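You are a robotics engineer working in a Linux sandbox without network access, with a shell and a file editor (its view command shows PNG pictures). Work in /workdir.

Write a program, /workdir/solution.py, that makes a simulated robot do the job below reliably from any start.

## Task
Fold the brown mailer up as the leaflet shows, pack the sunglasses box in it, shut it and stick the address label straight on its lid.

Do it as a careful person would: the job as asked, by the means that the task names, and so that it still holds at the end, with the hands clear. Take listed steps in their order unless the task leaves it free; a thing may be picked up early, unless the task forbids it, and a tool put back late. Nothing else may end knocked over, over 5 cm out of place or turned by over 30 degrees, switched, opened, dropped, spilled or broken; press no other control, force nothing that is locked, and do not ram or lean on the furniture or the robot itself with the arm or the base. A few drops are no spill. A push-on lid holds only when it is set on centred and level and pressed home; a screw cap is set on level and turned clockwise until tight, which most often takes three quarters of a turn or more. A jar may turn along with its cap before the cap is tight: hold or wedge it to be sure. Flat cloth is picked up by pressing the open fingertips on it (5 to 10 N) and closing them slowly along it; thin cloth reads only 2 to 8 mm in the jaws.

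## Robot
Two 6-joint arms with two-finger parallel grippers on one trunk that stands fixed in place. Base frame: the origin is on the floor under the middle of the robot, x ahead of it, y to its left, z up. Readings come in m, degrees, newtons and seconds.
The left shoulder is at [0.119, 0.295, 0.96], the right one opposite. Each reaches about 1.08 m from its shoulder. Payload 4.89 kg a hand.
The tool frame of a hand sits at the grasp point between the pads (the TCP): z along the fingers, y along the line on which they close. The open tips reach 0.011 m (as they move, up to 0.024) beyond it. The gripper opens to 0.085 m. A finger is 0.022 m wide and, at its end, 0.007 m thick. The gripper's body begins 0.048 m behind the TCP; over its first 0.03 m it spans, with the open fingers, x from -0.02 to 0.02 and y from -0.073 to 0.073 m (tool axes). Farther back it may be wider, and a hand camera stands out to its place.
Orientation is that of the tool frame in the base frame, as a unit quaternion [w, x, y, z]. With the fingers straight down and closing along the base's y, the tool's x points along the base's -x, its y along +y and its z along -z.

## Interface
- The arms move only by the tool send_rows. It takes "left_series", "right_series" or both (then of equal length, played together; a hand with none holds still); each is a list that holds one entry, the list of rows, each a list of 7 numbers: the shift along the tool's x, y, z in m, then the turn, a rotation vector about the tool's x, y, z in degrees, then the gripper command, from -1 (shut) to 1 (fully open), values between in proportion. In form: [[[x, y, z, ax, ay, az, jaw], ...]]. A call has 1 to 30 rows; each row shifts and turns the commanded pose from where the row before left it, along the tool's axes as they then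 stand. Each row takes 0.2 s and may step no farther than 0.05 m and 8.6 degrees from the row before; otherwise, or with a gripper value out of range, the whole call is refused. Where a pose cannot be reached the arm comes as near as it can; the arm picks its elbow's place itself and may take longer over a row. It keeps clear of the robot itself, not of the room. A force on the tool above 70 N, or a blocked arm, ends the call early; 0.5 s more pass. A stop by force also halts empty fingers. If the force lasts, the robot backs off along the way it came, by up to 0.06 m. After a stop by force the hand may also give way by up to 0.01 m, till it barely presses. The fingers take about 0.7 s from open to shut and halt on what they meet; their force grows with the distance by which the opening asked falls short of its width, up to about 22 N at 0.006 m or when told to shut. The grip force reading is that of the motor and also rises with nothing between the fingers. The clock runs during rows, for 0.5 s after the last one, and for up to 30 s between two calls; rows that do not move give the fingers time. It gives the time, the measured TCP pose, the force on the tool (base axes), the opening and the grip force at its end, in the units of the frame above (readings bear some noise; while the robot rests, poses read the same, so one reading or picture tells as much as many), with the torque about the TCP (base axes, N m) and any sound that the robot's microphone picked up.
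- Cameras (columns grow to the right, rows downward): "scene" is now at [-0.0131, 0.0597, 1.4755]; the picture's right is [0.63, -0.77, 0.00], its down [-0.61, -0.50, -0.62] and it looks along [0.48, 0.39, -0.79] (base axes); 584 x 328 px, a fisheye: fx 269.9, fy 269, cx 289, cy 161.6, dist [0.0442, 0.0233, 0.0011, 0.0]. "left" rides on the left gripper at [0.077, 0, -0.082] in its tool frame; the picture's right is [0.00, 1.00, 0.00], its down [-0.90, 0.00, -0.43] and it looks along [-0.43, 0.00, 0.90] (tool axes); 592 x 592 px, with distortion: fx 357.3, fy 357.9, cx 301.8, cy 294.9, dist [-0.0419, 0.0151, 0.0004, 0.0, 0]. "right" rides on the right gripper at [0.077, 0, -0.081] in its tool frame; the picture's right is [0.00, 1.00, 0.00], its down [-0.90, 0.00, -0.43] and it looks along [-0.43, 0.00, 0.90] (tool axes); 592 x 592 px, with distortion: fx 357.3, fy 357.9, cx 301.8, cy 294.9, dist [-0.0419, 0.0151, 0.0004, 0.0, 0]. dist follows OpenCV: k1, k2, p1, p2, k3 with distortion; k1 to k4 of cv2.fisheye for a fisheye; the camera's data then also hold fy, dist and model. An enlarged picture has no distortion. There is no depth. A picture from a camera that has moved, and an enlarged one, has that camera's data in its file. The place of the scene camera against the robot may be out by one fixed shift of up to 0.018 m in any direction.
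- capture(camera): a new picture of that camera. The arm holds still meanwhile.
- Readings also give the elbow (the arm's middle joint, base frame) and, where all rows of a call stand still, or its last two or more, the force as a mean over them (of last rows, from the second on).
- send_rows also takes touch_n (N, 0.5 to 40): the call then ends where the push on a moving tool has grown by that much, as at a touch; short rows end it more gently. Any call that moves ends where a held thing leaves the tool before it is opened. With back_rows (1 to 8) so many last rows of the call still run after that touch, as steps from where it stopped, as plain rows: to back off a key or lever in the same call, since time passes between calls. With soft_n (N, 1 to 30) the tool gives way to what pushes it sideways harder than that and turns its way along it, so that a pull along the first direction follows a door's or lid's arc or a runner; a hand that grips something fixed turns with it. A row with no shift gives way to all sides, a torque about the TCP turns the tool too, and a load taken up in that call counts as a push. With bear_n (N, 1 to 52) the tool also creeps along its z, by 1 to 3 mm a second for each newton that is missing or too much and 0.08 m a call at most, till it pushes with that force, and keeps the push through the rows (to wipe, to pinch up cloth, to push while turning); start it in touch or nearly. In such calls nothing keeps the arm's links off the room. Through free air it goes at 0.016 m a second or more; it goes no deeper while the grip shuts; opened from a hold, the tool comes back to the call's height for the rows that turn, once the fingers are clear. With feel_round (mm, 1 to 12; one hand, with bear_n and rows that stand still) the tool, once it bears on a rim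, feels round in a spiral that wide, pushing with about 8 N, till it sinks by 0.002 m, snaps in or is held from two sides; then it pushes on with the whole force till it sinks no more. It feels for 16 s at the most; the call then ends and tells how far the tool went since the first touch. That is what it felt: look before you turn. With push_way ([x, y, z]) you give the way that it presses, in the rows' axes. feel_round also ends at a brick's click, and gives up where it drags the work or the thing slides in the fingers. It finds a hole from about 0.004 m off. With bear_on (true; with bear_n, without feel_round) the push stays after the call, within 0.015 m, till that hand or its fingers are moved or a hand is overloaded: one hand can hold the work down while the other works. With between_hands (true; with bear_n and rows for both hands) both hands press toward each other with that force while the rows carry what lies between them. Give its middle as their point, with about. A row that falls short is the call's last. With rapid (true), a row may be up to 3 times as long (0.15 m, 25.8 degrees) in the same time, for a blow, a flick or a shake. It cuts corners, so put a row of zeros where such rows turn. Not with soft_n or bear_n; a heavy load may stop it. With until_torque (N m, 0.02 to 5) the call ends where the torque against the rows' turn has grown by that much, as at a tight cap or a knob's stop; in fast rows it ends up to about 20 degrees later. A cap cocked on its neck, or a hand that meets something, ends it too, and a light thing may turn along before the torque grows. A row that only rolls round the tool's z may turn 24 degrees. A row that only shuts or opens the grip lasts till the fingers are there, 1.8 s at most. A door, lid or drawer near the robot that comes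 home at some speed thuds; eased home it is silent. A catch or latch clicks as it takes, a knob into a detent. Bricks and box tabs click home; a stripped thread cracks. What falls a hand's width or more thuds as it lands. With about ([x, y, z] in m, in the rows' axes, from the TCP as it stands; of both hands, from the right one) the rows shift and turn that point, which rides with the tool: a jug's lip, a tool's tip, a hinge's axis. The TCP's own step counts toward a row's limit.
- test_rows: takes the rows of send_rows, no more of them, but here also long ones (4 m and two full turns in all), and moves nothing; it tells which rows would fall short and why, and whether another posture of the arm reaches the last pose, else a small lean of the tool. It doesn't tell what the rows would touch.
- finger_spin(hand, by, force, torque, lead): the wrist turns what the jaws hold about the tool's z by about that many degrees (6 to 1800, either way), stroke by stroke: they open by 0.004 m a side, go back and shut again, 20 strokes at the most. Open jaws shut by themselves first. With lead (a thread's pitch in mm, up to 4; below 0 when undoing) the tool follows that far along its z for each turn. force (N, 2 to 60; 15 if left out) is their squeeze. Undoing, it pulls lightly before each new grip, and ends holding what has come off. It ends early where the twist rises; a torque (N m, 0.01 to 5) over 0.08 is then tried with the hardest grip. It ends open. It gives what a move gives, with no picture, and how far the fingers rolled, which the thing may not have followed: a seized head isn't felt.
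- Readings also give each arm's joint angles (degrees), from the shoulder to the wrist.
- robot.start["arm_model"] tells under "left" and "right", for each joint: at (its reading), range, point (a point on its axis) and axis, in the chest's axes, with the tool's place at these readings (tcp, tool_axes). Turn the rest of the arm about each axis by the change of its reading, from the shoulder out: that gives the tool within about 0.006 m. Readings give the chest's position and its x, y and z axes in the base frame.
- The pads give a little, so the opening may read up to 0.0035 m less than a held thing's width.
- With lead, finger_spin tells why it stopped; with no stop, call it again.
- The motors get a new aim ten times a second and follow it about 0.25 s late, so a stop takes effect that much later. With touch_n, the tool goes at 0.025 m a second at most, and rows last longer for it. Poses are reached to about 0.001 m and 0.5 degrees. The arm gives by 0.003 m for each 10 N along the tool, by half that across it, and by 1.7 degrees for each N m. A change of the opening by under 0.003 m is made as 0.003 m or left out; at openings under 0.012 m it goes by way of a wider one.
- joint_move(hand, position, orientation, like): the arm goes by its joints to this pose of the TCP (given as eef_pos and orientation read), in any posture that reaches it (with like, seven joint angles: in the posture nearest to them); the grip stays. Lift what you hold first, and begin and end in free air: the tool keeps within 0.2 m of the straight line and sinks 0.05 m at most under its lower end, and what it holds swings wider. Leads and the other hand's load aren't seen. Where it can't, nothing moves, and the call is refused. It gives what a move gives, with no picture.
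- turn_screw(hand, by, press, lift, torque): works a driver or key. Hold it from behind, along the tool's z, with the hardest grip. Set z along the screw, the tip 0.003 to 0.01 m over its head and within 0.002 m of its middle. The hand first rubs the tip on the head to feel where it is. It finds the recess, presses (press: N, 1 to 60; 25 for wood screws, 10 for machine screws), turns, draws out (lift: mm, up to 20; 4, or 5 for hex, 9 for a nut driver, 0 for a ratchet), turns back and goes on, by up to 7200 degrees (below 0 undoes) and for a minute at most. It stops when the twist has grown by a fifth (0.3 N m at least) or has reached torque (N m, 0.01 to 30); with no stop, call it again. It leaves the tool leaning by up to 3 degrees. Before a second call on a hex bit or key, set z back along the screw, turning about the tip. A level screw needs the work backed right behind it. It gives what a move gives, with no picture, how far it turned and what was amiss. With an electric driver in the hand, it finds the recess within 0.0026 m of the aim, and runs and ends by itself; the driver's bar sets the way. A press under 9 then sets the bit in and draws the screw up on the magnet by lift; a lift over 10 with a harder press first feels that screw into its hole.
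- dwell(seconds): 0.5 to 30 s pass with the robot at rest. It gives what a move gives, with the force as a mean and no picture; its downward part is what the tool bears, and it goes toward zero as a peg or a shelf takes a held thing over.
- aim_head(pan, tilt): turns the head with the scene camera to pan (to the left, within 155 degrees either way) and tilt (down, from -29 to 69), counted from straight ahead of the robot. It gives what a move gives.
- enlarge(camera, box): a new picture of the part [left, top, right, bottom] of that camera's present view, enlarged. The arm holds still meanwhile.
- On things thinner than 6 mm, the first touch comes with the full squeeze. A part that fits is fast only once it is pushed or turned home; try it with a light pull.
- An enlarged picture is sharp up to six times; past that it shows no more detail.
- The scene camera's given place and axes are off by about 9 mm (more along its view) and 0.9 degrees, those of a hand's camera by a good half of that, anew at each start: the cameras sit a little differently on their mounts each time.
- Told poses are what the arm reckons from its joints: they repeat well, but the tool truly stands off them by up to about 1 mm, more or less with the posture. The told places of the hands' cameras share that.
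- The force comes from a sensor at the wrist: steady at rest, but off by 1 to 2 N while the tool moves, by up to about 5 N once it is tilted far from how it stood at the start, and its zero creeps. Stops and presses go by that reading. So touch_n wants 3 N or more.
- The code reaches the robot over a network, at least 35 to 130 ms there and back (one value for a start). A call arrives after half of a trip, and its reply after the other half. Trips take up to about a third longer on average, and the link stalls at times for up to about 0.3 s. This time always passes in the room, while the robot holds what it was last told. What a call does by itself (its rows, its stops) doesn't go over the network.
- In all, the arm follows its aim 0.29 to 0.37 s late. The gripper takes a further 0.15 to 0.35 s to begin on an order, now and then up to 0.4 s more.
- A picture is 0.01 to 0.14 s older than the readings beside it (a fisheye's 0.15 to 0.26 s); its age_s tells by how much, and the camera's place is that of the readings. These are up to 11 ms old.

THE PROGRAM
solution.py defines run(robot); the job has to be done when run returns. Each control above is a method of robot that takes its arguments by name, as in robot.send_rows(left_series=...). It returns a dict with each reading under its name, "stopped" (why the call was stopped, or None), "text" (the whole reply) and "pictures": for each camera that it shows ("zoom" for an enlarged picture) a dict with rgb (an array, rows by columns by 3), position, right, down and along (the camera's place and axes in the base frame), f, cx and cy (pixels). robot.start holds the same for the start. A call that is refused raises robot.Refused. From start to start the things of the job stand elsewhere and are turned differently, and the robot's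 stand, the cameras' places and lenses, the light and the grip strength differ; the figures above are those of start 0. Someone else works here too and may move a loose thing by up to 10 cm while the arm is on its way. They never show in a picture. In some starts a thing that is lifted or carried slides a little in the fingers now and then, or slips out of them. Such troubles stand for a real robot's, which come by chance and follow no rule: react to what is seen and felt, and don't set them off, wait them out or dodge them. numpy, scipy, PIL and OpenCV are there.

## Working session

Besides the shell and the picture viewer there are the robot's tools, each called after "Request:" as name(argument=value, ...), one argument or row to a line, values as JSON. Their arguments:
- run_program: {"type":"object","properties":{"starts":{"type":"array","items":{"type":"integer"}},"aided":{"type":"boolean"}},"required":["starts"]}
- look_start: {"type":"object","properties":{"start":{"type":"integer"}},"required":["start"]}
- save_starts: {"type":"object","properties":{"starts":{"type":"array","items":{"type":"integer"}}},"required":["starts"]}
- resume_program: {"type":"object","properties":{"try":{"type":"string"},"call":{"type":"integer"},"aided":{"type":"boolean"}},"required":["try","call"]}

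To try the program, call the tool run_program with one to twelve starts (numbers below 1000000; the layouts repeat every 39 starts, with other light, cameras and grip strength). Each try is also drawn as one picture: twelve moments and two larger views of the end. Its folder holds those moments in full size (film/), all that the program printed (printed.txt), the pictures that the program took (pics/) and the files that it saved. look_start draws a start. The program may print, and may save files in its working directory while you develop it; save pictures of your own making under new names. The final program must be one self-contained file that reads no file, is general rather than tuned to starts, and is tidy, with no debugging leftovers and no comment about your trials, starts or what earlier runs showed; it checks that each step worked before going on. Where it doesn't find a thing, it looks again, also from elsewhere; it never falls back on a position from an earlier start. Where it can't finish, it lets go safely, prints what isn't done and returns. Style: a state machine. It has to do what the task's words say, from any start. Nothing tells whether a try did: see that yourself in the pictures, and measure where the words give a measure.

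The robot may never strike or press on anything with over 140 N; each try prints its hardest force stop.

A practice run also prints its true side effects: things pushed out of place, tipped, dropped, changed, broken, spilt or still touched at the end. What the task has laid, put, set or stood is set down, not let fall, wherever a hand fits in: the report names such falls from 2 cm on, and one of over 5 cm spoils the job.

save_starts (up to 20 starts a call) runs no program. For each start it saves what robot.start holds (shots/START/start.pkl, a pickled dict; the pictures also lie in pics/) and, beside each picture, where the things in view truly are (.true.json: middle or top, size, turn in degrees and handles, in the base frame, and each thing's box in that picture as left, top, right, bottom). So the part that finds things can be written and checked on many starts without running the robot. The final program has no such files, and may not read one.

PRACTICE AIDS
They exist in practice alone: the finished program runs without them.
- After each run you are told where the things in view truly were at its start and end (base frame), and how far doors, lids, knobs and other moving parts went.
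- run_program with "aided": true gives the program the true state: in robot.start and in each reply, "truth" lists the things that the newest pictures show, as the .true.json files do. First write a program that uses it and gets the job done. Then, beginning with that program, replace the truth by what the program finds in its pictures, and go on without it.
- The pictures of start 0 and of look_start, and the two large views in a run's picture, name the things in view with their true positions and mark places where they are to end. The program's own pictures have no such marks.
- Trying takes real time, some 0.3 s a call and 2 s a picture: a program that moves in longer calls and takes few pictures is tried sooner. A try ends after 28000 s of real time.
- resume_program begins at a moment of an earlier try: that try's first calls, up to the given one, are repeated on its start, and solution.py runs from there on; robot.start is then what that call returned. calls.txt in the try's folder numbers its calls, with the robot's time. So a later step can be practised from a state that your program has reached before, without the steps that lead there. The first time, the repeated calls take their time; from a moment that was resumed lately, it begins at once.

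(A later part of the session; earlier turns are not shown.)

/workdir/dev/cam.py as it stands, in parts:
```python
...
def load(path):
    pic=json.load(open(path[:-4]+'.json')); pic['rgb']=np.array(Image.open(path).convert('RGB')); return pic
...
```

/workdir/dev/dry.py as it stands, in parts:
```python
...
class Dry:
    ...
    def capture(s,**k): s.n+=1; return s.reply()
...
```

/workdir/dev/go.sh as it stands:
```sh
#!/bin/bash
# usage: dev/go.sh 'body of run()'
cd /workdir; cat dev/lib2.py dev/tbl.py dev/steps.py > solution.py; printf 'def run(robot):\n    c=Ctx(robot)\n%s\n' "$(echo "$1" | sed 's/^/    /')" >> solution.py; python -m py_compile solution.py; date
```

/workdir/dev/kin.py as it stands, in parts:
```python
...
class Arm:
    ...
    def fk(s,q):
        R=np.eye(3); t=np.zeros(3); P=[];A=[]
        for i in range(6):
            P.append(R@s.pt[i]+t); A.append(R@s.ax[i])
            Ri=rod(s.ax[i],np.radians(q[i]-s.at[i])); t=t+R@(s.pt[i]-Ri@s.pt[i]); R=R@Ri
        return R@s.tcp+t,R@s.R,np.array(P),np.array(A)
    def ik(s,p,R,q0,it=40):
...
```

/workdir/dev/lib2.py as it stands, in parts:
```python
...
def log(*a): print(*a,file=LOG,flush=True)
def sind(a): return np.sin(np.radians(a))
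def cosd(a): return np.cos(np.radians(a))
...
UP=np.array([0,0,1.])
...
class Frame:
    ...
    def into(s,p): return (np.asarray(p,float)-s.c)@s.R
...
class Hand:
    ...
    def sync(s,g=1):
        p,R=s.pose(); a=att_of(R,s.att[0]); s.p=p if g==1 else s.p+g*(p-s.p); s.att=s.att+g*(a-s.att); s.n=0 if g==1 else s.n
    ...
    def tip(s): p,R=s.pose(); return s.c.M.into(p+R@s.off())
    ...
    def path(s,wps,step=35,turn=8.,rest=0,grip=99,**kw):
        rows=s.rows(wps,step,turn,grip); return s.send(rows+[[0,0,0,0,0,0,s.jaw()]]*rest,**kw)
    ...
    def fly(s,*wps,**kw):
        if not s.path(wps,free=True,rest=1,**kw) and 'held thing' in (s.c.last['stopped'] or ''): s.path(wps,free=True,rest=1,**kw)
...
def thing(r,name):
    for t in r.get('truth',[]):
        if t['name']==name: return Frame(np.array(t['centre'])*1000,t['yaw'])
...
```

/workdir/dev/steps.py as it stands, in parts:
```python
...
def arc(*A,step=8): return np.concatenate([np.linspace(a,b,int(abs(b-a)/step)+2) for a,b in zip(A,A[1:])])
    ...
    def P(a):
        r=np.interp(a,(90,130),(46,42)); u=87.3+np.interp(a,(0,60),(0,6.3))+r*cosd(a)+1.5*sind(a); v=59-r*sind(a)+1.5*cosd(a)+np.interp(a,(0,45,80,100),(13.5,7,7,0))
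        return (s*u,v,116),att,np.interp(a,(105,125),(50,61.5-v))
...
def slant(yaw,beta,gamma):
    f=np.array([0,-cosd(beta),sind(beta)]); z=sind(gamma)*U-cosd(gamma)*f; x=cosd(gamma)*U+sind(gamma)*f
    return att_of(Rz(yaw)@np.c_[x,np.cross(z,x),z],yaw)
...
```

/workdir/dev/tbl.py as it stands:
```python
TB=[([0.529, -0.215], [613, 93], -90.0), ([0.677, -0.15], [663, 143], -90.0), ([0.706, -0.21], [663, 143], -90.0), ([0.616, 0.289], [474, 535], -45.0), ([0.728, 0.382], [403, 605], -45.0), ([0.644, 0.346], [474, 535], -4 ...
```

```bash
cd /workdir; ls runs/037_start2 runs/037_start2/pics runs/034_start2/pics | head -80; cat runs/037_start2/log.txt; python - <<'E'
import json,glob
for f in sorted(glob.glob('shots/2/pics/*.true.json')):
    d=json.load(open(f)); print(f)
    for t in (d if isinstance(d,list) else d.get('things',d)):
        if 'label' in str(t) or 'leaflet' in str(t): print('  ',t)
E
```

```text
runs/034_start2/pics:
343_scene.json
343_scene.png
345_right.json
345_right.png
347_right.json
347_right.png
349_right.json
349_right.png
351_right.json
351_right.png

runs/037_start2:
calls.txt
film
film.png
log.txt
pics
printed.txt
solution.py

runs/037_start2/pics:
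344_scene.json
344_scene.png
365_right.json
365_right.png
1 start r [  0.3 -30.8  78.3] [-1.1 -3.   1.2] g46 fw=89 low=90 lwt=93 lid=91 rwt=85
    address label [ 0.  0. 75.] 0.0 0 [0.814, 0.816]
    label feeder [-0.5 32.6 37. ] 0.0 0 [0.74, 0.815]
2 open r [ -0.6 -31.5  86. ] [-1.  -2.7  1.2] g46 fw=89 low=90 lwt=93 lid=91 rwt=85
3 gap r [  0.2 -31.3  86.3] [-1.2 -2.6  1.2] g30 fw=89 low=90 lwt=93 lid=91 rwt=85
    address label [ 0.  0. 78.] 0.0 0 [0.814, 0.821]
    label feeder [-0.5 32.6 37. ] 0.0 0 [0.74, 0.815]
4 gap r [  0.  -31.5  85.8] [-1.1 -2.7  1.3] g18 fw=89 low=90 lwt=93 lid=91 rwt=85
    address label [ 0.  0. 81.] 0.0 0 [0.814, 0.827]
    label feeder [-0.5 32.6 37. ] 0.0 0 [0.74, 0.815]
5 gap r [  0.1 -31.5  85.8] [-1.1 -2.4  0.8] g12 fw=89 low=90 lwt=93 lid=91 rwt=85
    address label [ 0.3  1.  82. ] 0.0 0 [0.814, 0.83]
    label feeder [-0.5 32.6 37. ] 0.0 0 [0.74, 0.815]
6 gap r [ -0.1 -31.6  85.7] [-1.8 -2.7  1.1] g0 fw=89 low=90 lwt=93 lid=91 rwt=85
    address label [ 0.6  1.9 85. ] 0.0 0 [0.814, 0.835]
    label feeder [-0.5 32.6 37. ] 0.0 0 [0.74, 0.815]
7 up 2 r [ -0.1 -31.6  85.9] [-1.2 -3.7 -4.8] g0 fw=89 low=90 lwt=93 lid=91 rwt=85
    address label [ 0.6  1.9 85. ] 0.0 0 [0.814, 0.835]
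    label feeder [-0.5 32.6 37. ] 0.0 0 [0.74, 0.815]
8 up 4 r [ -0.  -30.6  87.3] [-2.2 -2.8 -8.3] g0 fw=89 low=90 lwt=93 lid=91 rwt=85
    address label [ 0.9  2.9 86. ] 0.0 1 [0.816, 0.837]
    label feeder [-0.5 32.6 38. ] 0.0 1 [0.74, 0.817]
9 up 7 r [  0.5 -29.7  89.6] [ -1.7  -1.  -10.7] g0 fw=89 low=90 lwt=93 lid=91 rwt=85
    address label [ 1.2  3.8 88. ] 0.0 2 [0.816, 0.839]
    label feeder [-0.2 33.5 39. ] 0.0 2 [0.74, 0.819]
10 upright r [  0.7 -19.8  96.4] [-0.1 -9.1 -2.8] g0 fw=89 low=90 lwt=93 lid=91 rwt=85
    address label [ 3.3  7.4 92. ] 0.0 0 [0.814, 0.849]
    label feeder [ 0.2 31.3 37. ] 0.0 0 [0.74, 0.815]
11 up 2 r [  0.6 -19.7  97.7] [-0.2 -9.7 -2.9] g0 fw=89 low=90 lwt=93 lid=91 rwt=85
    address label [ 3.3  7.4 92. ] 0.0 0 [0.814, 0.849]
    label feeder [ 0.2 31.3 37. ] 0.0 0 [0.74, 0.815]
12 up 4 r [  0.7 -20.   99.5] [-0.7 -8.1 -3. ] g0 fw=89 low=90 lwt=93 lid=91 rwt=85
    address label [ 3.3  7.4 92. ] 0.0 0 [0.814, 0.849]
    label feeder [ 0.2 31.3 37. ] 0.0 0 [0.74, 0.815]
13 up 6 r [  0.7 -20.  101.5] [-1.1 -7.3 -3. ] g0 fw=89 low=90 lwt=93 lid=91 rwt=85
    address label [ 3.3  7.4 92. ] 0.0 0 [0.814, 0.849]
    label feeder [ 0.2 31.3 37. ] 0.0 0 [0.74, 0.815]
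14 up 8 r [  1.  -20.  103.1] [-0.2 -8.5 -2.3] g1 fw=89 low=90 lwt=93 lid=91 rwt=85
    address label [ 3.3  7.4 92. ] 0.0 0 [0.814, 0.849]
    label feeder [ 0.2 31.3 37. ] 0.0 0 [0.74, 0.815]
15 up 10 r [  1.  -20.1 105.7] [-0.7 -7.  -3.5] g1 fw=89 low=90 lwt=93 lid=91 rwt=85
    address label [ 3.3  7.4 92. ] 0.0 0 [0.814, 0.849]
    label feeder [ 0.2 31.3 37. ] 0.0 0 [0.74, 0.815]
16 up 12 r [  1.3 -19.9 107.6] [-1.2 -6.6 -2.5] g1 fw=89 low=90 lwt=93 lid=91 rwt=85
    address label [ 0.4 -2.2 92. ] 0.0 0 [0.814, 0.849]
    label feeder [ 0.2 31.3 37. ] 0.0 0 [0.74, 0.815]
17 up 14 r [  1.1 -19.9 110. ] [-0.2 -4.5 -2.5] g1 fw=89 low=90 lwt=93 lid=91 rwt=85
    address label [ 0.4 -2.2 92. ] 0.0 0 [0.814, 0.849]
    label feeder [ 0.2 31.3 37. ] 0.0 0 [0.74, 0.815]
18 up 16 r [  0.6 -19.8 111.7] [ 1.6 -3.1 -0.7] g1 fw=89 low=90 lwt=93 lid=91 rwt=85
    address label [ 0.4 -2.2 92. ] 0.0 0 [0.814, 0.849]
    label feeder [ 0.2 31.3 37. ] 0.0 0 [0.74, 0.815]
19 up 18 r [  0.2 -19.9 112. ] [ 1.5 -2.9  0.1] g1 fw=89 low=90 lwt=93 lid=91 rwt=85
    address label [-0.6 -1.9 92. ] 0.0 0 [0.814, 0.849]
    label feeder [ 0.2 31.3 37. ] 0.0 0 [0.74, 0.815]
20 waited r [  0.  -20.1 112.2] [ 0.  -2.6 -0.2] g0 fw=89 low=90 lwt=93 lid=91 rwt=85
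    address label [-0.6 -1.9 92. ] 0.0 0 [0.814, 0.849]
    label feeder [ 0.2 31.3 37. ] 0.0 0 [0.74, 0.815]
shots/2/pics/000_left.true.json
   {'name': 'address label', 'centre': [0.771, -0.518, 0.815], 'size': [0.1, 0.1, 0.0], 'yaw': -73.0, 'tilt': 0, 'foot_top_z': [0.814, 0.816]}
shots/2/pics/000_right.true.json
   {'name': 'address label', 'centre': [0.771, -0.518, 0.815], 'size': [0.1, 0.1, 0.0], 'yaw': -73.0, 'tilt': 0, 'foot_top_z': [0.814, 0.816], 'box': [188, 491, 293, 554]}
shots/2/pics/000_scene.true.json
   {'name': 'address label', 'centre': [0.771, -0.518, 0.815], 'size': [0.1, 0.1, 0.0], 'yaw': -73.0, 'tilt': 0, 'foot_top_z': [0.814, 0.816], 'box': [284, 97, 319, 118]}
```

```bash
cd /workdir; cat dev/mont.py; cat runs/033_start2/log.txt | tail -30; cat runs/034_start2/log.txt; cat runs/036_start2/log.txt
```

```text
import sys,glob,cv2,numpy as np
d=sorted(glob.glob('/workdir/runs/*/'))[-1] if len(sys.argv)<2 or sys.argv[1]=='-' else sys.argv[1]+'/'
pat=sys.argv[2] if len(sys.argv)>2 else '*zoom'
fs=sorted(glob.glob(d+'pics/'+pat+'.png')); sl=eval(sys.argv[3]) if len(sys.argv)>3 else slice(None)
fs=[fs[i] for i in sl] if isinstance(sl,(list,tuple)) else fs[sl]
n=len(fs); k=min(n,4 if n>6 else 3); S=1200//max(k,2); im=np.zeros((-(-n//k)*S,k*S,3),np.uint8)
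for i,f in enumerate(fs):
    a=cv2.imread(f); z=S/max(a.shape[:2]); a=cv2.resize(a,None,fx=z,fy=z,interpolation=cv2.INTER_AREA); cv2.putText(a,f.split('/')[-1][:-4],(4,14),0,.5,(0,255,255),1)
    im[i//k*S:i//k*S+a.shape[0],i%k*S:i%k*S+a.shape[1]]=a[:S,:S]
cv2.imwrite('/tmp/m.png',im); print(n,'pictures')
  moved [-0.3 -1. ] -1.0
23 zoom bw=91 fw=89 lbe=90 lfe=90 liw=87 llidwing=92 low=90 lwt=93 lid=45 rlidwing=90 rwt=85 tuck=50
25 tucked r [  0.5  -5.2 124.6] [ 0.6 -4.5  5.1] g35 bw=91 fw=89 lbe=90 lfe=90 liw=87 llidwing=92 low=90 lwt=93 lid=46 rlidwing=90 rwt=85 tuck=111
26 zoom bw=91 fw=89 lbe=90 lfe=90 liw=87 llidwing=92 low=90 lwt=93 lid=46 rlidwing=90 rwt=85 tuck=112
27 entered r [  0.1 -19.6  95.6] [ 0.9 -4.9  5.7] g36 fw=89 lbe=90 lfe=90 liw=87 llidwing=92 low=90 lwt=93 lid=68 rfe=90 rlidwing=90 rwt=85 tuck=114
28 zoom fw=89 lbe=90 lfe=90 liw=87 llidwing=92 low=90 lwt=93 lid=68 rfe=90 rlidwing=90 rwt=85 tuck=114
29 released r [  0.4 -18.4  94.2] [ 0.  -0.2  2.3] g56 fw=88 lbe=90 lfe=90 liw=87 llidwing=92 low=90 lwt=93 lid=68 rfe=90 rlidwing=90 rwt=85 tuck=102
30 shut r [ -0.3 -24.8  65.9] [ 0.4 -0.2  2.2] g55 fw=89 lbe=90 lfe=90 liw=87 llidwing=92 low=90 lwt=93 lid=88 rfe=90 rlidwing=90 rwt=85 tuck=91
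31 pressed r [  0.  -22.7  61.2] [-0.   1.6 10.4] g56 fw=89 lbe=90 lfe=90 liw=87 llidwing=92 low=90 lwt=93 lid=91 rfe=90 rlidwing=90 rwt=85 tuck=88
32 zoom fw=89 lbe=90 lfe=90 liw=87 llidwing=92 low=90 lwt=93 lid=91 rfe=90 rlidwing=90 rwt=85 tuck=88
33 off r [ -0.2 -23.4 136.4] [ 0.4 -0.4  0.5] g55 bw=91 fw=89 lbe=90 lfe=90 liw=87 llidwing=92 low=90 lwt=93 lid=91 rlidwing=90 rwt=85 tuck=88
34 zoom bw=91 fw=89 lbe=90 lfe=90 liw=87 llidwing=92 low=90 lwt=93 lid=91 rlidwing=90 rwt=85 tuck=88
37 zoom bw=91 fw=89 lfe=90 liw=87 llidwing=92 lwt=93 lid=91 rfe=90 riw=95 rlidwing=90 rwt=85 tuck=88
SHUT 37
40 label r [307.7   6.   84.2] [-1.2  1.5  4.7] g0 bw=91 fw=89 lid=91 rfe=90 riw=95 rlidwing=90 row=90 rwt=85 tuck=88
44 zoom bw=91 fw=89 lid=91 riw=95 rlidwing=90 row=90 rwt=85 tuck=88
   label [308.4  37.5  84. ] 0.0 0 [0.1, 0.1, 0.0] [0.814, 0.835]
45 up r [308.1   4.9  91.3] [ -1.6   0.3 -11.8] g1 bw=91 fw=89 lid=91 riw=95 rlidwing=90 row=90 rwt=85 tuck=88
47 zoom bw=91 fw=89 lid=91 riw=95 rlidwing=90 row=90 rwt=85 tuck=88
   label [308.1  36.5  90. ] 0.0 4 [0.1, 0.1, 0.0] [0.817, 0.842]
48 up r [307.8   5.5 117.1] [ -2.7   0.2 -13.7] g1 bw=91 fw=89 lid=91 riw=95 rlidwing=90 row=90 rwt=85 tuck=88
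50 zoom bw=91 fw=89 lid=91 riw=95 rlidwing=90 row=90 rwt=85 tuck=88
   label [307.8  35.5 106. ] 1.0 20 [0.1, 0.1, 0.0] [0.825, 0.868]
51 up r [308.2   4.9 191.7] [ -0.7  -2.5 -21. ] g1 bw=91 fw=89 lid=91 riw=95 rlidwing=90 row=90 rwt=85 tuck=88
53 zoom bw=91 fw=89 lid=91 riw=95 rlidwing=90 row=90 rwt=85 tuck=88
   label [307.3  30.5 169. ] 0.0 40 [0.1, 0.1, 0.0] [0.876, 0.943]
54 over r [  0.8 -24.  169.1] [ -0.8  -2.7 -19.7] g2 bw=91 fw=89 liw=87 llidwing=92 lwt=93 lid=91 riw=94 rlidwing=89 row=90 rwt=85 tuck=88
  moved [-163.9  -12.6] 1.0
56 zoom bw=91 fw=89 llidwing=92 lwt=93 lid=91 rfe=90 riw=94 rlidwing=89 row=90 rwt=85 tuck=88
   label [164.4  10.7 146. ] 0.0 41 [0.1, 0.1, 0.0] [0.853, 0.92]
2 beta 55 r [307.    1.1  88.9] [2.1 1.5 5.1] g0 bw=91 fw=89 lid=91 riw=95 rlidwing=90 row=90 rwt=85 tuck=88
   label [309.3  33.   89. ] -1.0 0 [0.1, 0.1, 0.0] [0.814, 0.843]
4 beta 75 r [307.    6.1  90.8] [0.4 4.1 4. ] g0 fw=89 low=90 lwt=93 lid=91 rwt=85
   label [310.3  35.9  91. ] -1.0 0 [0.1, 0.1, 0.0] [0.814, 0.848]
6 beta 100 r [306.7  12.8  90.2] [ 0.9  7.7 -0.1] g0 fw=89 low=90 lwt=93 lid=91 rwt=85
   label [310.3  35.9  92. ] -1.0 0 [0.1, 0.1, 0.0] [0.814, 0.849]
8 peel 6 r [307.2  13.8  92.3] [ -2.  -10.6  -1.5] g0 fw=89 low=90 lwt=93 lid=91 rwt=85
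   label [310.3  35.9  91. ] -1.0 0 [0.1, 0.1, 0.0] [0.814, 0.849]
10 peel 16 r [307.4  23.4 105. ] [ -2.8 -18.3   1.7] g1 fw=89 low=90 lwt=93 lid=91 rwt=85
   label [309.9  44.4  99. ] -1.0 6 [0.1, 0.1, 0.0] [0.819, 0.859]
2 start r [ -0.5 -29.6  84.5] [-1.5  2.   4.1] g0 fw=89 low=90 lwt=93 lid=91 rwt=85
    address label [ 0.6  1.9 84. ] 0.0 0 [0.814, 0.835]
    label feeder [-0.5 32.6 37. ] 0.0 0 [0.74, 0.815]
  stop: 3 stopped in row 6 (right hand): the arm was blocked (forearm on something outside); the commanded pose is now the measured one
3 flat r [ -0.7 -31.2  82.4] [-1.5 -4.6  1.9] g0 fw=89 low=90 lwt=93 lid=91 rwt=85
  stop: 4 stopped in row 3 (right hand): the arm was blocked (forearm on something outside); the commanded pose is now the measured one
4 pull 3 r [ -0.7 -32.6  82.3] [-2.6 -5.7  0.5] g0 fw=89 low=90 lwt=93 lid=91 rwt=85
    address label [-0.3 -1.  82. ] 0.0 0 [0.814, 0.83]
    label feeder [-0.8 31.6 37. ] 0.0 0 [0.74, 0.815]
  stop: 5 stopped in row 2 (right hand): the arm was blocked (forearm on something outside); the commanded pose is now the measured one
5 pull 6 r [ -0.7 -33.   82.3] [-5.  -9.1  1.6] g0 fw=89 low=90 lwt=93 lid=91 rwt=85
    address label [-0.3 -1.  82. ] 0.0 0 [0.814, 0.83]
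    label feeder [-1.1 30.7 37. ] 0.0 0 [0.74, 0.815]
  stop: 6 stopped in row 3 (right hand): the arm was blocked (forearm on something outside); the commanded pose is now the measured one
6 pull 9 r [ -1.  -34.8  83.1] [ -5.  -12.1  -3.1] g0 fw=89 low=90 lwt=93 lid=91 rwt=85
    address label [-0.9 -2.9 83. ] 0.0 0 [0.815, 0.831]
    label feeder [-0.7 28.5 38. ] 0.0 0 [0.74, 0.816]
  stop: 7 stopped in row 2 (right hand): the arm was blocked (forearm on something outside); the commanded pose is now the measured one
7 pull 12 r [ -0.8 -35.9  84.1] [ -1.2 -11.2  -3.1] g0 fw=89 low=90 lwt=93 lid=91 rwt=85
    address label [-0.2 -4.1 84. ] 0.0 1 [0.816, 0.832]
    label feeder [-1.  27.5 38. ] 0.0 1 [0.74, 0.817]
  stop: 8 stopped in row 2 (right hand): the arm was blocked (forearm on something outside); the commanded pose is now the measured one
8 pull 15 r [ -0.6 -37.3  82.9] [-4.5 -8.1 -5.3] g0 fw=89 low=90 lwt=93 lid=91 rwt=85
    address label [-0.5 -5.1 83. ] 0.0 0 [0.815, 0.831]
    label feeder [-0.3 26.2 38. ] 0.0 0 [0.74, 0.816]
  stop: 9 stopped in row 3 (right hand): the arm was blocked; the commanded pose is now the measured one
9 pull 18 r [ -0.7 -40.   82.7] [-5.3 -7.2 -6.4] g0 fw=89 low=90 lwt=93 lid=91 rwt=85
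    address label [-0.4 -8.2 83. ] 0.0 0 [0.815, 0.83]
    label feeder [-1.2 23.4 38. ] 0.0 0 [0.74, 0.815]
  stop: 10 stopped in row 3 (right hand): the arm was blocked (forearm on something outside); the commanded pose is now the measured one
10 pull 21 r [ -0.6 -42.9  83.2] [-3.5 -9.1 -5.1] g0 fw=89 low=90 lwt=93 lid=91 rwt=85
    address label [ -0.1 -10.4  83. ] 0.0 1 [0.815, 0.831]
    label feeder [-0.8 21.2 38. ] 0.0 1 [0.74, 0.816]
  stop: 11 stopped in row 3 (right hand): the arm was blocked (forearm on something outside); the commanded pose is now the measured one
11 pull 24 r [ -0.8 -43.9  85. ] [-4.9 -8.2 -5.1] g0 fw=89 low=90 lwt=93 lid=91 rwt=85
    address label [ -0.6 -12.4  84. ] 0.0 2 [0.816, 0.833]
    label feeder [-0.5 19.  39. ] 0.0 2 [0.74, 0.818]
  stop: 12 stopped in row 3 (right hand): the arm was blocked (forearm on something outside); the commanded pose is now the measured one
12 pull 27 r [ -0.4 -47.3  84.8] [ -6.5 -11.   -2.9] g0 fw=89 low=90 lwt=93 lid=91 rwt=85
    address label [ -0.6 -15.5  84. ] 0.0 1 [0.816, 0.833]
    label feeder [-0.4 15.8 39. ] 0.0 1 [0.74, 0.818]
  stop: 13 stopped in row 3 (right hand): the arm was blocked (forearm on something outside); the commanded pose is now the measured one
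13 pull 30 r [ -0.7 -51.5  85.4] [ -4.3 -10.8  -4.1] g0 fw=89 low=90 lwt=93 lid=91 rwt=85
    address label [ -0.8 -19.6  85. ] 0.0 2 [0.816, 0.833]
    label feeder [-0.9 10.7 39. ] 0.0 2 [0.74, 0.818]
  stop: 14 stopped in row 3 (right hand): the arm was blocked (forearm on something outside); the commanded pose is now the measured one
14 pull 33 r [ -0.5 -54.9  82.3] [-3.2 -7.7 -2.6] g0 fw=89 low=90 lwt=93 lid=91 rwt=85
    address label [ -0.7 -22.8  82. ] 1.0 0 [0.814, 0.83]
    label feeder [-1.5  8.8 37. ] 1.0 0 [0.74, 0.815]
  stop: 15 stopped in row 3 (right hand): the arm was blocked (forearm on something outside); the commanded pose is now the measured one
15 pull 36 r [ -0.6 -61.6  82. ] [-0.5 -2.   0.4] g0 fw=89 low=90 lwt=93 lid=91 rwt=85
    address label [ -0.5 -29.1  82. ] 1.0 0 [0.814, 0.83]
    label feeder [-1.3  2.5 37. ] 1.0 0 [0.74, 0.815]
16 pull 39 r [ -0.4 -66.   81.7] [-2.7  7.5 -0.8] g0 fw=89 low=90 lwt=93 lid=91 rwt=85
    address label [  0.2 -33.5  82. ] 1.0 0 [0.814, 0.829]
    label feeder [-1.5 -1.6 37. ] 1.0 0 [0.74, 0.815]
17 pull 42 r [ -0.4 -68.5  81.6] [-2.8  8.3  0.3] g0 fw=89 low=90 lwt=93 lid=91 rwt=85
    address label [ -0.7 -36.4  82. ] 1.0 0 [0.814, 0.829]
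    label feeder [-1.2 -3.8 37. ] 1.0 0 [0.74, 0.815]
18 pull 45 r [ -0.4 -71.6  81.7] [-3.5  9.5  0.2] g0 fw=89 low=90 lwt=93 lid=91 rwt=85
    address label [ -0.6 -39.6  82. ] 1.0 0 [0.814, 0.829]
    label feeder [-1.1 -7.  37. ] 1.0 0 [0.74, 0.815]
19 pull 48 r [ -0.4 -75.   81.5] [-2.6  8.5  0.7] g0 fw=89 low=90 lwt=93 lid=91 rwt=85
    address label [ -0.5 -42.7  82. ] 1.0 0 [0.814, 0.829]
    label feeder [ -1.3 -11.1  37. ] 1.0 0 [0.74, 0.815]
20 pull 51 r [ -0.4 -78.1  81.9] [-2.1  6.5  1.3] g0 fw=89 low=90 lwt=93 lid=91 rwt=85
    address label [ -0.4 -45.9  82. ] 1.0 0 [0.814, 0.829]
    label feeder [ -1.2 -14.3  37. ] 1.0 0 [0.74, 0.815]
21 pull 54 r [ -0.5 -81.2  81.6] [-3.3  6.6  0.1] g0 fw=89 low=90 lwt=93 lid=91 rwt=85
    address label [ -0.4 -49.   82. ] 1.0 0 [0.814, 0.829]
    label feeder [ -1.1 -17.4  37. ] 1.0 0 [0.74, 0.815]
22 pull 57 r [  0.2 -84.3  81.7] [-3.   7.4  1.2] g0 fw=89 low=90 lwt=93 lid=91 rwt=85
    address label [ -0.3 -52.2  82. ] 1.0 0 [0.814, 0.829]
    label feeder [ -1.1 -20.6  37. ] 1.0 0 [0.74, 0.815]
```

```bash
cd /workdir; ls runs/033_start2/pics | tr '\n' ' '; python dev/mont.py runs/033_start2 '*' 'slice(-14,-2)'
```

```text
298_zoom.json 298_zoom.png 299_scene.json 299_scene.png 300_zoom.json 300_zoom.png 306_zoom.json 306_zoom.png 308_zoom.json 308_zoom.png 314_zoom.json 314_zoom.png 322_zoom.json 322_zoom.png 325_zoom.json 325_zoom.png 327_zoom.json 327_zoom.png 331_zoom.json 331_zoom.png 334_zoom.json 334_zoom.png 337_zoom.json 337_zoom.png 339_right.json 339_right.png 341_right.json 341_right.png 343_right.json 343_right.png 344_zoom.json 344_zoom.png 346_right.json 346_right.png 347_zoom.json 347_zoom.png 349_right.json 349_right.png 350_zoom.json 350_zoom.png 352_right.json 352_right.png 353_zoom.json 353_zoom.png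 355_right.json 355_right.png 356_zoom.json 356_zoom.png 360_left.json 360_left.png 12 pictures
```

View /tmp/m.png

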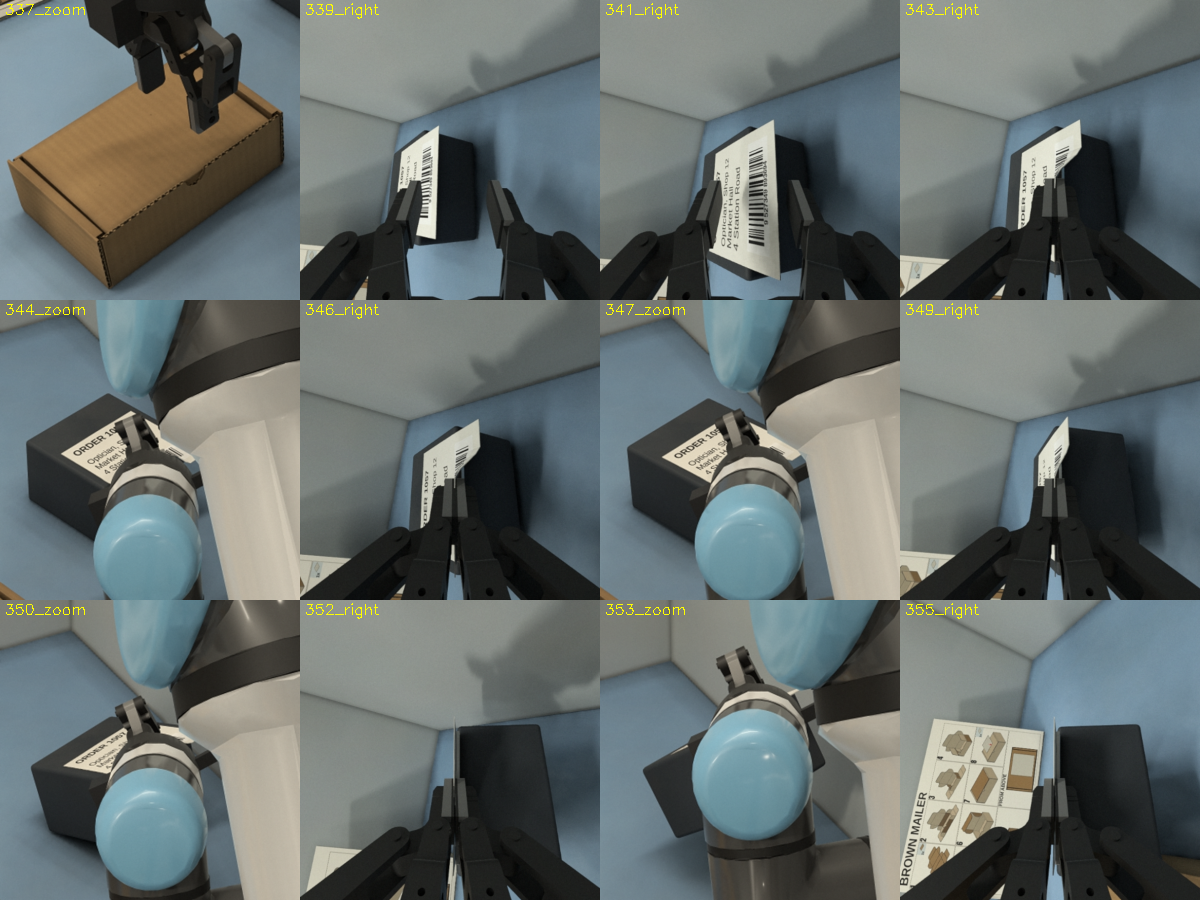

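```bash
cd /workdir; python - <<'E'
import json,pickle,numpy as np
tb=pickle.load(open('dev/tb.pkl','rb'))
for s in range(39):
    L=None
    for cam in ('scene','left','right'):
        d=json.load(open(f'shots/{s}/pics/000_{cam}.true.json'))
        for t in (d if isinstance(d,list) else d.get('things',d)):
            if t['name']=='address label': L=t
    st=pickle.load(open(f'shots/{s}/start.pkl','rb'))
    if L is None: print(s,'none'); continue
    c=np.array(L['centre'][:2])*1000
    out=[s,c.round(),L['yaw']]
    for b in ((60,420),(60,-420)):
        d=c-b; out+=['D%.0f az%.0f'%(np.linalg.norm(d),(np.degrees(np.arctan2(d[1],d[0]))-L['yaw']-90+180)%360-180)]
    if s in tb:
        o,y=tb[s]; y_=np.radians(y); R=np.array([[np.cos(y_),-np.sin(y_)],[np.sin(y_),np.cos(y_)]]); out+=[((c-np.array(o)[:2]*(1000 if abs(o[0])<5 else 1))@R).round(),round(L['yaw']-y)]
    print(*out)
E
cat dev/kin.py; grep -n "held" runs/037_start2/calls.txt | tail; tail -5 runs/037_start2/calls.txt | cut -c1-300
```

```text
0 [967. 177.] -49.0 D939 az-56 D1086 az-8 [652.  96.] -4
1 [954. 288.] -8.0 D904 az-90 D1140 az-44 [614. 165.] 37
2 [ 771. -518.] -73.0 D1177 az-70 D718 az-25 [611. 158.] 17
3 [ 728. -457.] -92.0 D1102 az-51 D669 az-1
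4 [ 714. -597.] -97.0 D1209 az-50 D678 az-8 [640.  51.] -7
5 [990. 264.] -74.0 D943 az-26 D1154 az20 [556. 173.] -29
6 [896. 236.] -10.0 D856 az-92 D1063 az-42 [610.  88.] 35
7 [986. 161.] -42.0 D962 az-64 D1093 az-16 [626.  98.] 3
8 [ 786. -449.] -65.0 D1132 az-75 D727 az-27 [592. 123.] 25
9 [1015.  234.] -62.0 D973 az-39 D1157 az6 [595. 170.] -17
10 [ 764. -495.] -56.0 D1154 az-86 D708 az-40 [588. 151.] 34
11 [996. 279.] -23.0 D947 az-76 D1168 az-30 [550. 139.] 22
12 [919. 263.] -45.0 D873 az-55 D1097 az-7 [607. 123.] 0
13 [938. 283.] -40.0 D889 az-59 D1125 az-11 [606. 151.] 5
14 [973. 250.] -67.0 D929 az-34 D1132 az13 [554. 151.] -22
15 [ 817. -592.] -54.0 D1264 az-89 D776 az-49 [635. 154.] 36
16 [963. 337.] -62.0 D907 az-33 D1178 az12 [536. 206.] -17
17 [897. 263.] -70.0 D852 az-31 D1080 az19 [592.  57.] -25
18 [ 791. -482.] -94.0 D1161 az-47 D734 az-1
19 [ 786. -478.] -79.0 D1155 az-62 D728 az-16 [621. 123.] 11
20 [982. 275.] -77.0 D933 az-22 D1155 az24 [593. 126.] -32
21 [995. 279.] -77.0 D946 az-22 D1167 az24 [600. 188.] -32
22 [919. 263.] -45.0 D873 az-55 D1097 az-7 [607. 123.] 0
23 [ 856. -454.] -99.0 D1182 az-39 D797 az7 [597. 193.] -9
24 [977. 180.] -28.0 D948 az-77 D1096 az-29 [657. 105.] 17
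25 [ 815. -510.] -107.0 D1198 az-34 D760 az10 [603. 152.] -17
26 [1021.  237.] -62.0 D978 az-39 D1164 az6 [598. 176.] -17
27 [907. 358.] -13.0 D849 az-81 D1150 az-34 [531. 182.] 32
28 [ 730. -564.] -88.0 D1190 az-58 D685 az-14 [657. 117.] 2
29 [ 824. -534.] -93.0 D1222 az-48 D772 az-5 [627. 161.] -3
30 [ 794. -533.] -109.0 D1203 az-33 D743 az10 [626. 131.] -19
31 [ 752. -464.] -97.0 D1123 az-45 D693 az3 [607. 139.] -7
32 [979. 295.] -27.0 D927 az-71 D1164 az-25 [627. 138.] 18
33 [919. 231.] -49.0 D880 az-53 D1078 az-4 [530. 100.] -4
34 [883. 297.] -70.0 D832 az-29 D1092 az21 [557. 122.] -25
35 [988. 234.] -28.0 D946 az-73 D1135 az-27 [576. 151.] 17
36 [923. 310.] -33.0 D870 az-64 D1130 az-17 [576. 159.] 12
37 [934. 223.] -44.0 D896 az-59 D1085 az-10 [546. 105.] 1
38 [965. 292.] -56.0 D914 az-42 D1152 az4 [569. 176.] -11
import numpy as np, pickle
from scipy.spatial.transform import Rotation as Rot
AM=pickle.load(open('/workdir/shots/0/start.pkl','rb'))['arm_model']
IDX=[0,1,3,4,5,6]
def rod(a,t):
    K=np.array([[0,-a[2],a[1]],[a[2],0,-a[0]],[-a[1],a[0],0]]); return np.eye(3)+np.sin(t)*K+(1-np.cos(t))*K@K
class Arm:
    def __init__(s,h,am=AM):
        m=am[h]; s.h=h
        s.at=np.array(m['at'])[IDX]; s.rng=np.array(m['range'])[IDX]
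        s.pt=np.array(m['point'])[IDX]+[0,0,.96]; ax=np.array(m['axis'])[IDX]; s.ax=ax/np.linalg.norm(ax,axis=1)[:,None]
        s.tcp=np.array(m['tcp'])+[0,0,.96]; s.R=Rot.from_matrix(np.array(m['tool_axes']).T).as_matrix()
    def fk(s,q):
        R=np.eye(3); t=np.zeros(3); P=[];A=[]
        for i in range(6):
            P.append(R@s.pt[i]+t); A.append(R@s.ax[i])
            Ri=rod(s.ax[i],np.radians(q[i]-s.at[i])); t=t+R@(s.pt[i]-Ri@s.pt[i]); R=R@Ri
        return R@s.tcp+t,R@s.R,np.array(P),np.array(A)
    def ik(s,p,R,q0,it=40):
        q=np.array(q0,float)
        for _ in range(it):
            pc,Rc,P,A=s.fk(q)
            e=np.r_[p-pc,0.3*Rot.from_matrix(R@Rc.T).as_rotvec()]
            n=np.linalg.norm(e)
            if n<2e-5: break
            if n>0.1: e*=0.1/n
            J=np.vstack([np.cross(A,pc-P).T,0.3*A.T])
            q=np.clip(q+np.degrees(J.T@np.linalg.solve(J@J.T+1e-5*np.eye(6),e)),s.rng[:,0],s.rng[:,1])
        return q,n
HOME={'left':[0,10,100,110,90,0],'right':[0,10,100,110,90,0]}
if __name__=='__main__':
    np.set_printoptions(precision=4,suppress=True)
    a=Arm('left'); p,R,P,A=a.fk([30.9,47.9,96.7,166.8,61.7,40.5]); print(p,Rot.from_matrix(R).as_quat(),P)
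    a=Arm('right'); p,R,P,A=a.fk([-22.1,-37.3,158.6,150.1,80.6,-59.3]); print(p,Rot.from_matrix(R).as_quat(),P)
298 773.0 s send_rows
299 774.7 s send_rows
300 776.4 s send_rows
301 783.1 s send_rows
302 783.3 s capture
```

```bash
cd /workdir; cat > /tmp/t.py <<'E'
import sys; sys.path.insert(0,'/workdir/dev')
from kin import *
np.set_printoptions(precision=2,suppress=True,linewidth=200)
a=Arm('right'); print(a.rng); print(Arm('left').rng)
c=np.array([.824,-.534,.815]); yaw=np.radians(-93)
X=np.array([np.cos(yaw),np.sin(yaw),0]); Y=np.array([-X[1],X[0],0])
rng=np.random.default_rng(0)
for sx in (1,-1):
    x=sx*X; z=Y; R=np.c_[x,np.cross(z,x),z]; p=c-Y*0.12+[0,0,.06]
    S=[]
    for i in range(150):
        q,n=a.ik(p,R,rng.uniform(a.rng[:,0],a.rng[:,1]),it=120)
        if n<1e-4 and not any(np.abs(q-s).max()<2 for s in S): S.append(q)
    for q in S: P=a.fk(q)[2]; print(sx,q,'z',P[:,2])
E
python /tmp/t.py
```

```text
[[-170.  170.]
 [ -95.  112.]
 [   2.  164.]
 [ -66.  273.]
 [-170.  170.]
 [-175.  175.]]
[[-170.  170.]
 [ -95.  112.]
 [   2.  164.]
 [ -66.  273.]
 [-170.  170.]
 [-175.  175.]]
1 [-32.19  60.9  116.17 267.07  60.8  -90.  ] z [0.96 0.96 1.17 0.78 0.78 0.88]
1 [-32.18  30.6  122.89  63.49 -60.83  90.  ] z [0.96 0.96 1.33 0.97 0.98 0.88]
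-1 [-32.18  30.6  122.89  63.49 -60.83 -90.  ] z [0.96 0.96 1.33 0.97 0.97 0.87]
-1 [-32.19  60.91 116.17 267.07  60.8   90.  ] z [0.96 0.96 1.17 0.78 0.77 0.87]
```

```bash
cd /workdir; cat >> dev/steps.py <<'E'
def lframe(c):
    for r in (c.last,c.r.start):
        L=thing(r,'address label')
        if L: c.M=L; c.N,c.Fa=sorted((c.L,c.R),key=lambda h:np.linalg.norm(h.base-c.M.c)); return L
def lp(b,r,x=0,g=0,e=(0,0,0),flip=False):
    a=slant(0,b,g)
    return np.array([x,-16.7,75.])+np.array([0,-cosd(b),sind(b)])*r+e,a
def fstat(c,x):
    H=c.N; s=''
    for t in c.last.get('truth',[]):
        if t['name'] in('label feeder','address label'): s+=' %s %s %s %s'%(t['name'][0],c.M.into(np.array(t['centre'])*1000),t['tilt'],t['foot_top_z'])
    log(c.n,x,H.tip(),H.F,'g%.1f'%H.width,s,(c.last['stopped'] or '')[:60])
def exp1(c,x=0):
    H=c.N; lframe(c); H=c.N; H.finger=0; p,a=lp(35,4,x)
    H.fly((p+(0,-90,130),a,46),(p+(0,-45,8),),(p+(0,-4,-2),)); fstat(c,'at'); c.r.capture(camera=H.h)
    H.path([(p,a,0)],grip=6,rest=5); fstat(c,'pinched'); c.r.capture(camera=H.h)
    for e in (2,4,7):
        H.path([lp(35,4,x,e=(0,0,e))],rest=4); fstat(c,'up %d'%e)
    c.r.capture(camera=H.h)
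    H.path([lp(b,4,x) for b in arc(35,90,step=5)],turn=5,rest=3); fstat(c,'upright'); c.r.capture(camera=H.h)
    for d in (2,4,7,10,15,25,40,70):
        H.path([lp(90,4+d,x)],rest=4,step=5); fstat(c,'up %d'%d)
        if d in(10,25,70): c.r.capture(camera=H.h)
def exp2(c):
    lframe(c); H=c.N; H.finger=0; M=c.M; R=M.R@np.c_[U,np.cross(V,U),V]; q=Rot.from_matrix(R).as_quat()
    r=c.r.joint_move(hand=H.h,position=list(M.out((0,-130,140))/1000),orientation=[q[3],*q[:3]],like=[-32,30,0,123,63,-61,90]); c.last=r; log(r['text'][:600]); H.att=slant(M.yaw,0,0); H.sync()
    p,a=lp(0,6)
    H.fly((p+(0,-70,60),a,20),(p+(0,-50,0),),(p,)); fstat(c,'at'); c.r.capture(camera=H.h)
    H.path([(p,a,0)],grip=6,rest=5); fstat(c,'pinched'); c.r.capture(camera=H.h)
    for d in (2,4,7,12):
        H.path([(p-V*d,)],rest=4,step=3); fstat(c,'out %d'%d)
    for d in (2,4,7,12,25,60):
        H.path([(p-V*12+UP*d,)],rest=4,step=3); fstat(c,'up %d'%d)
    c.r.capture(camera=H.h)
E
dev/go.sh 'L=lframe(c); y=round(L.yaw)
if y==-97: exp1(c)
if y==-92: exp1(c,-35)
if y==-93: exp2(c)'
```

```text
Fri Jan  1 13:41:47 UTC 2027
```

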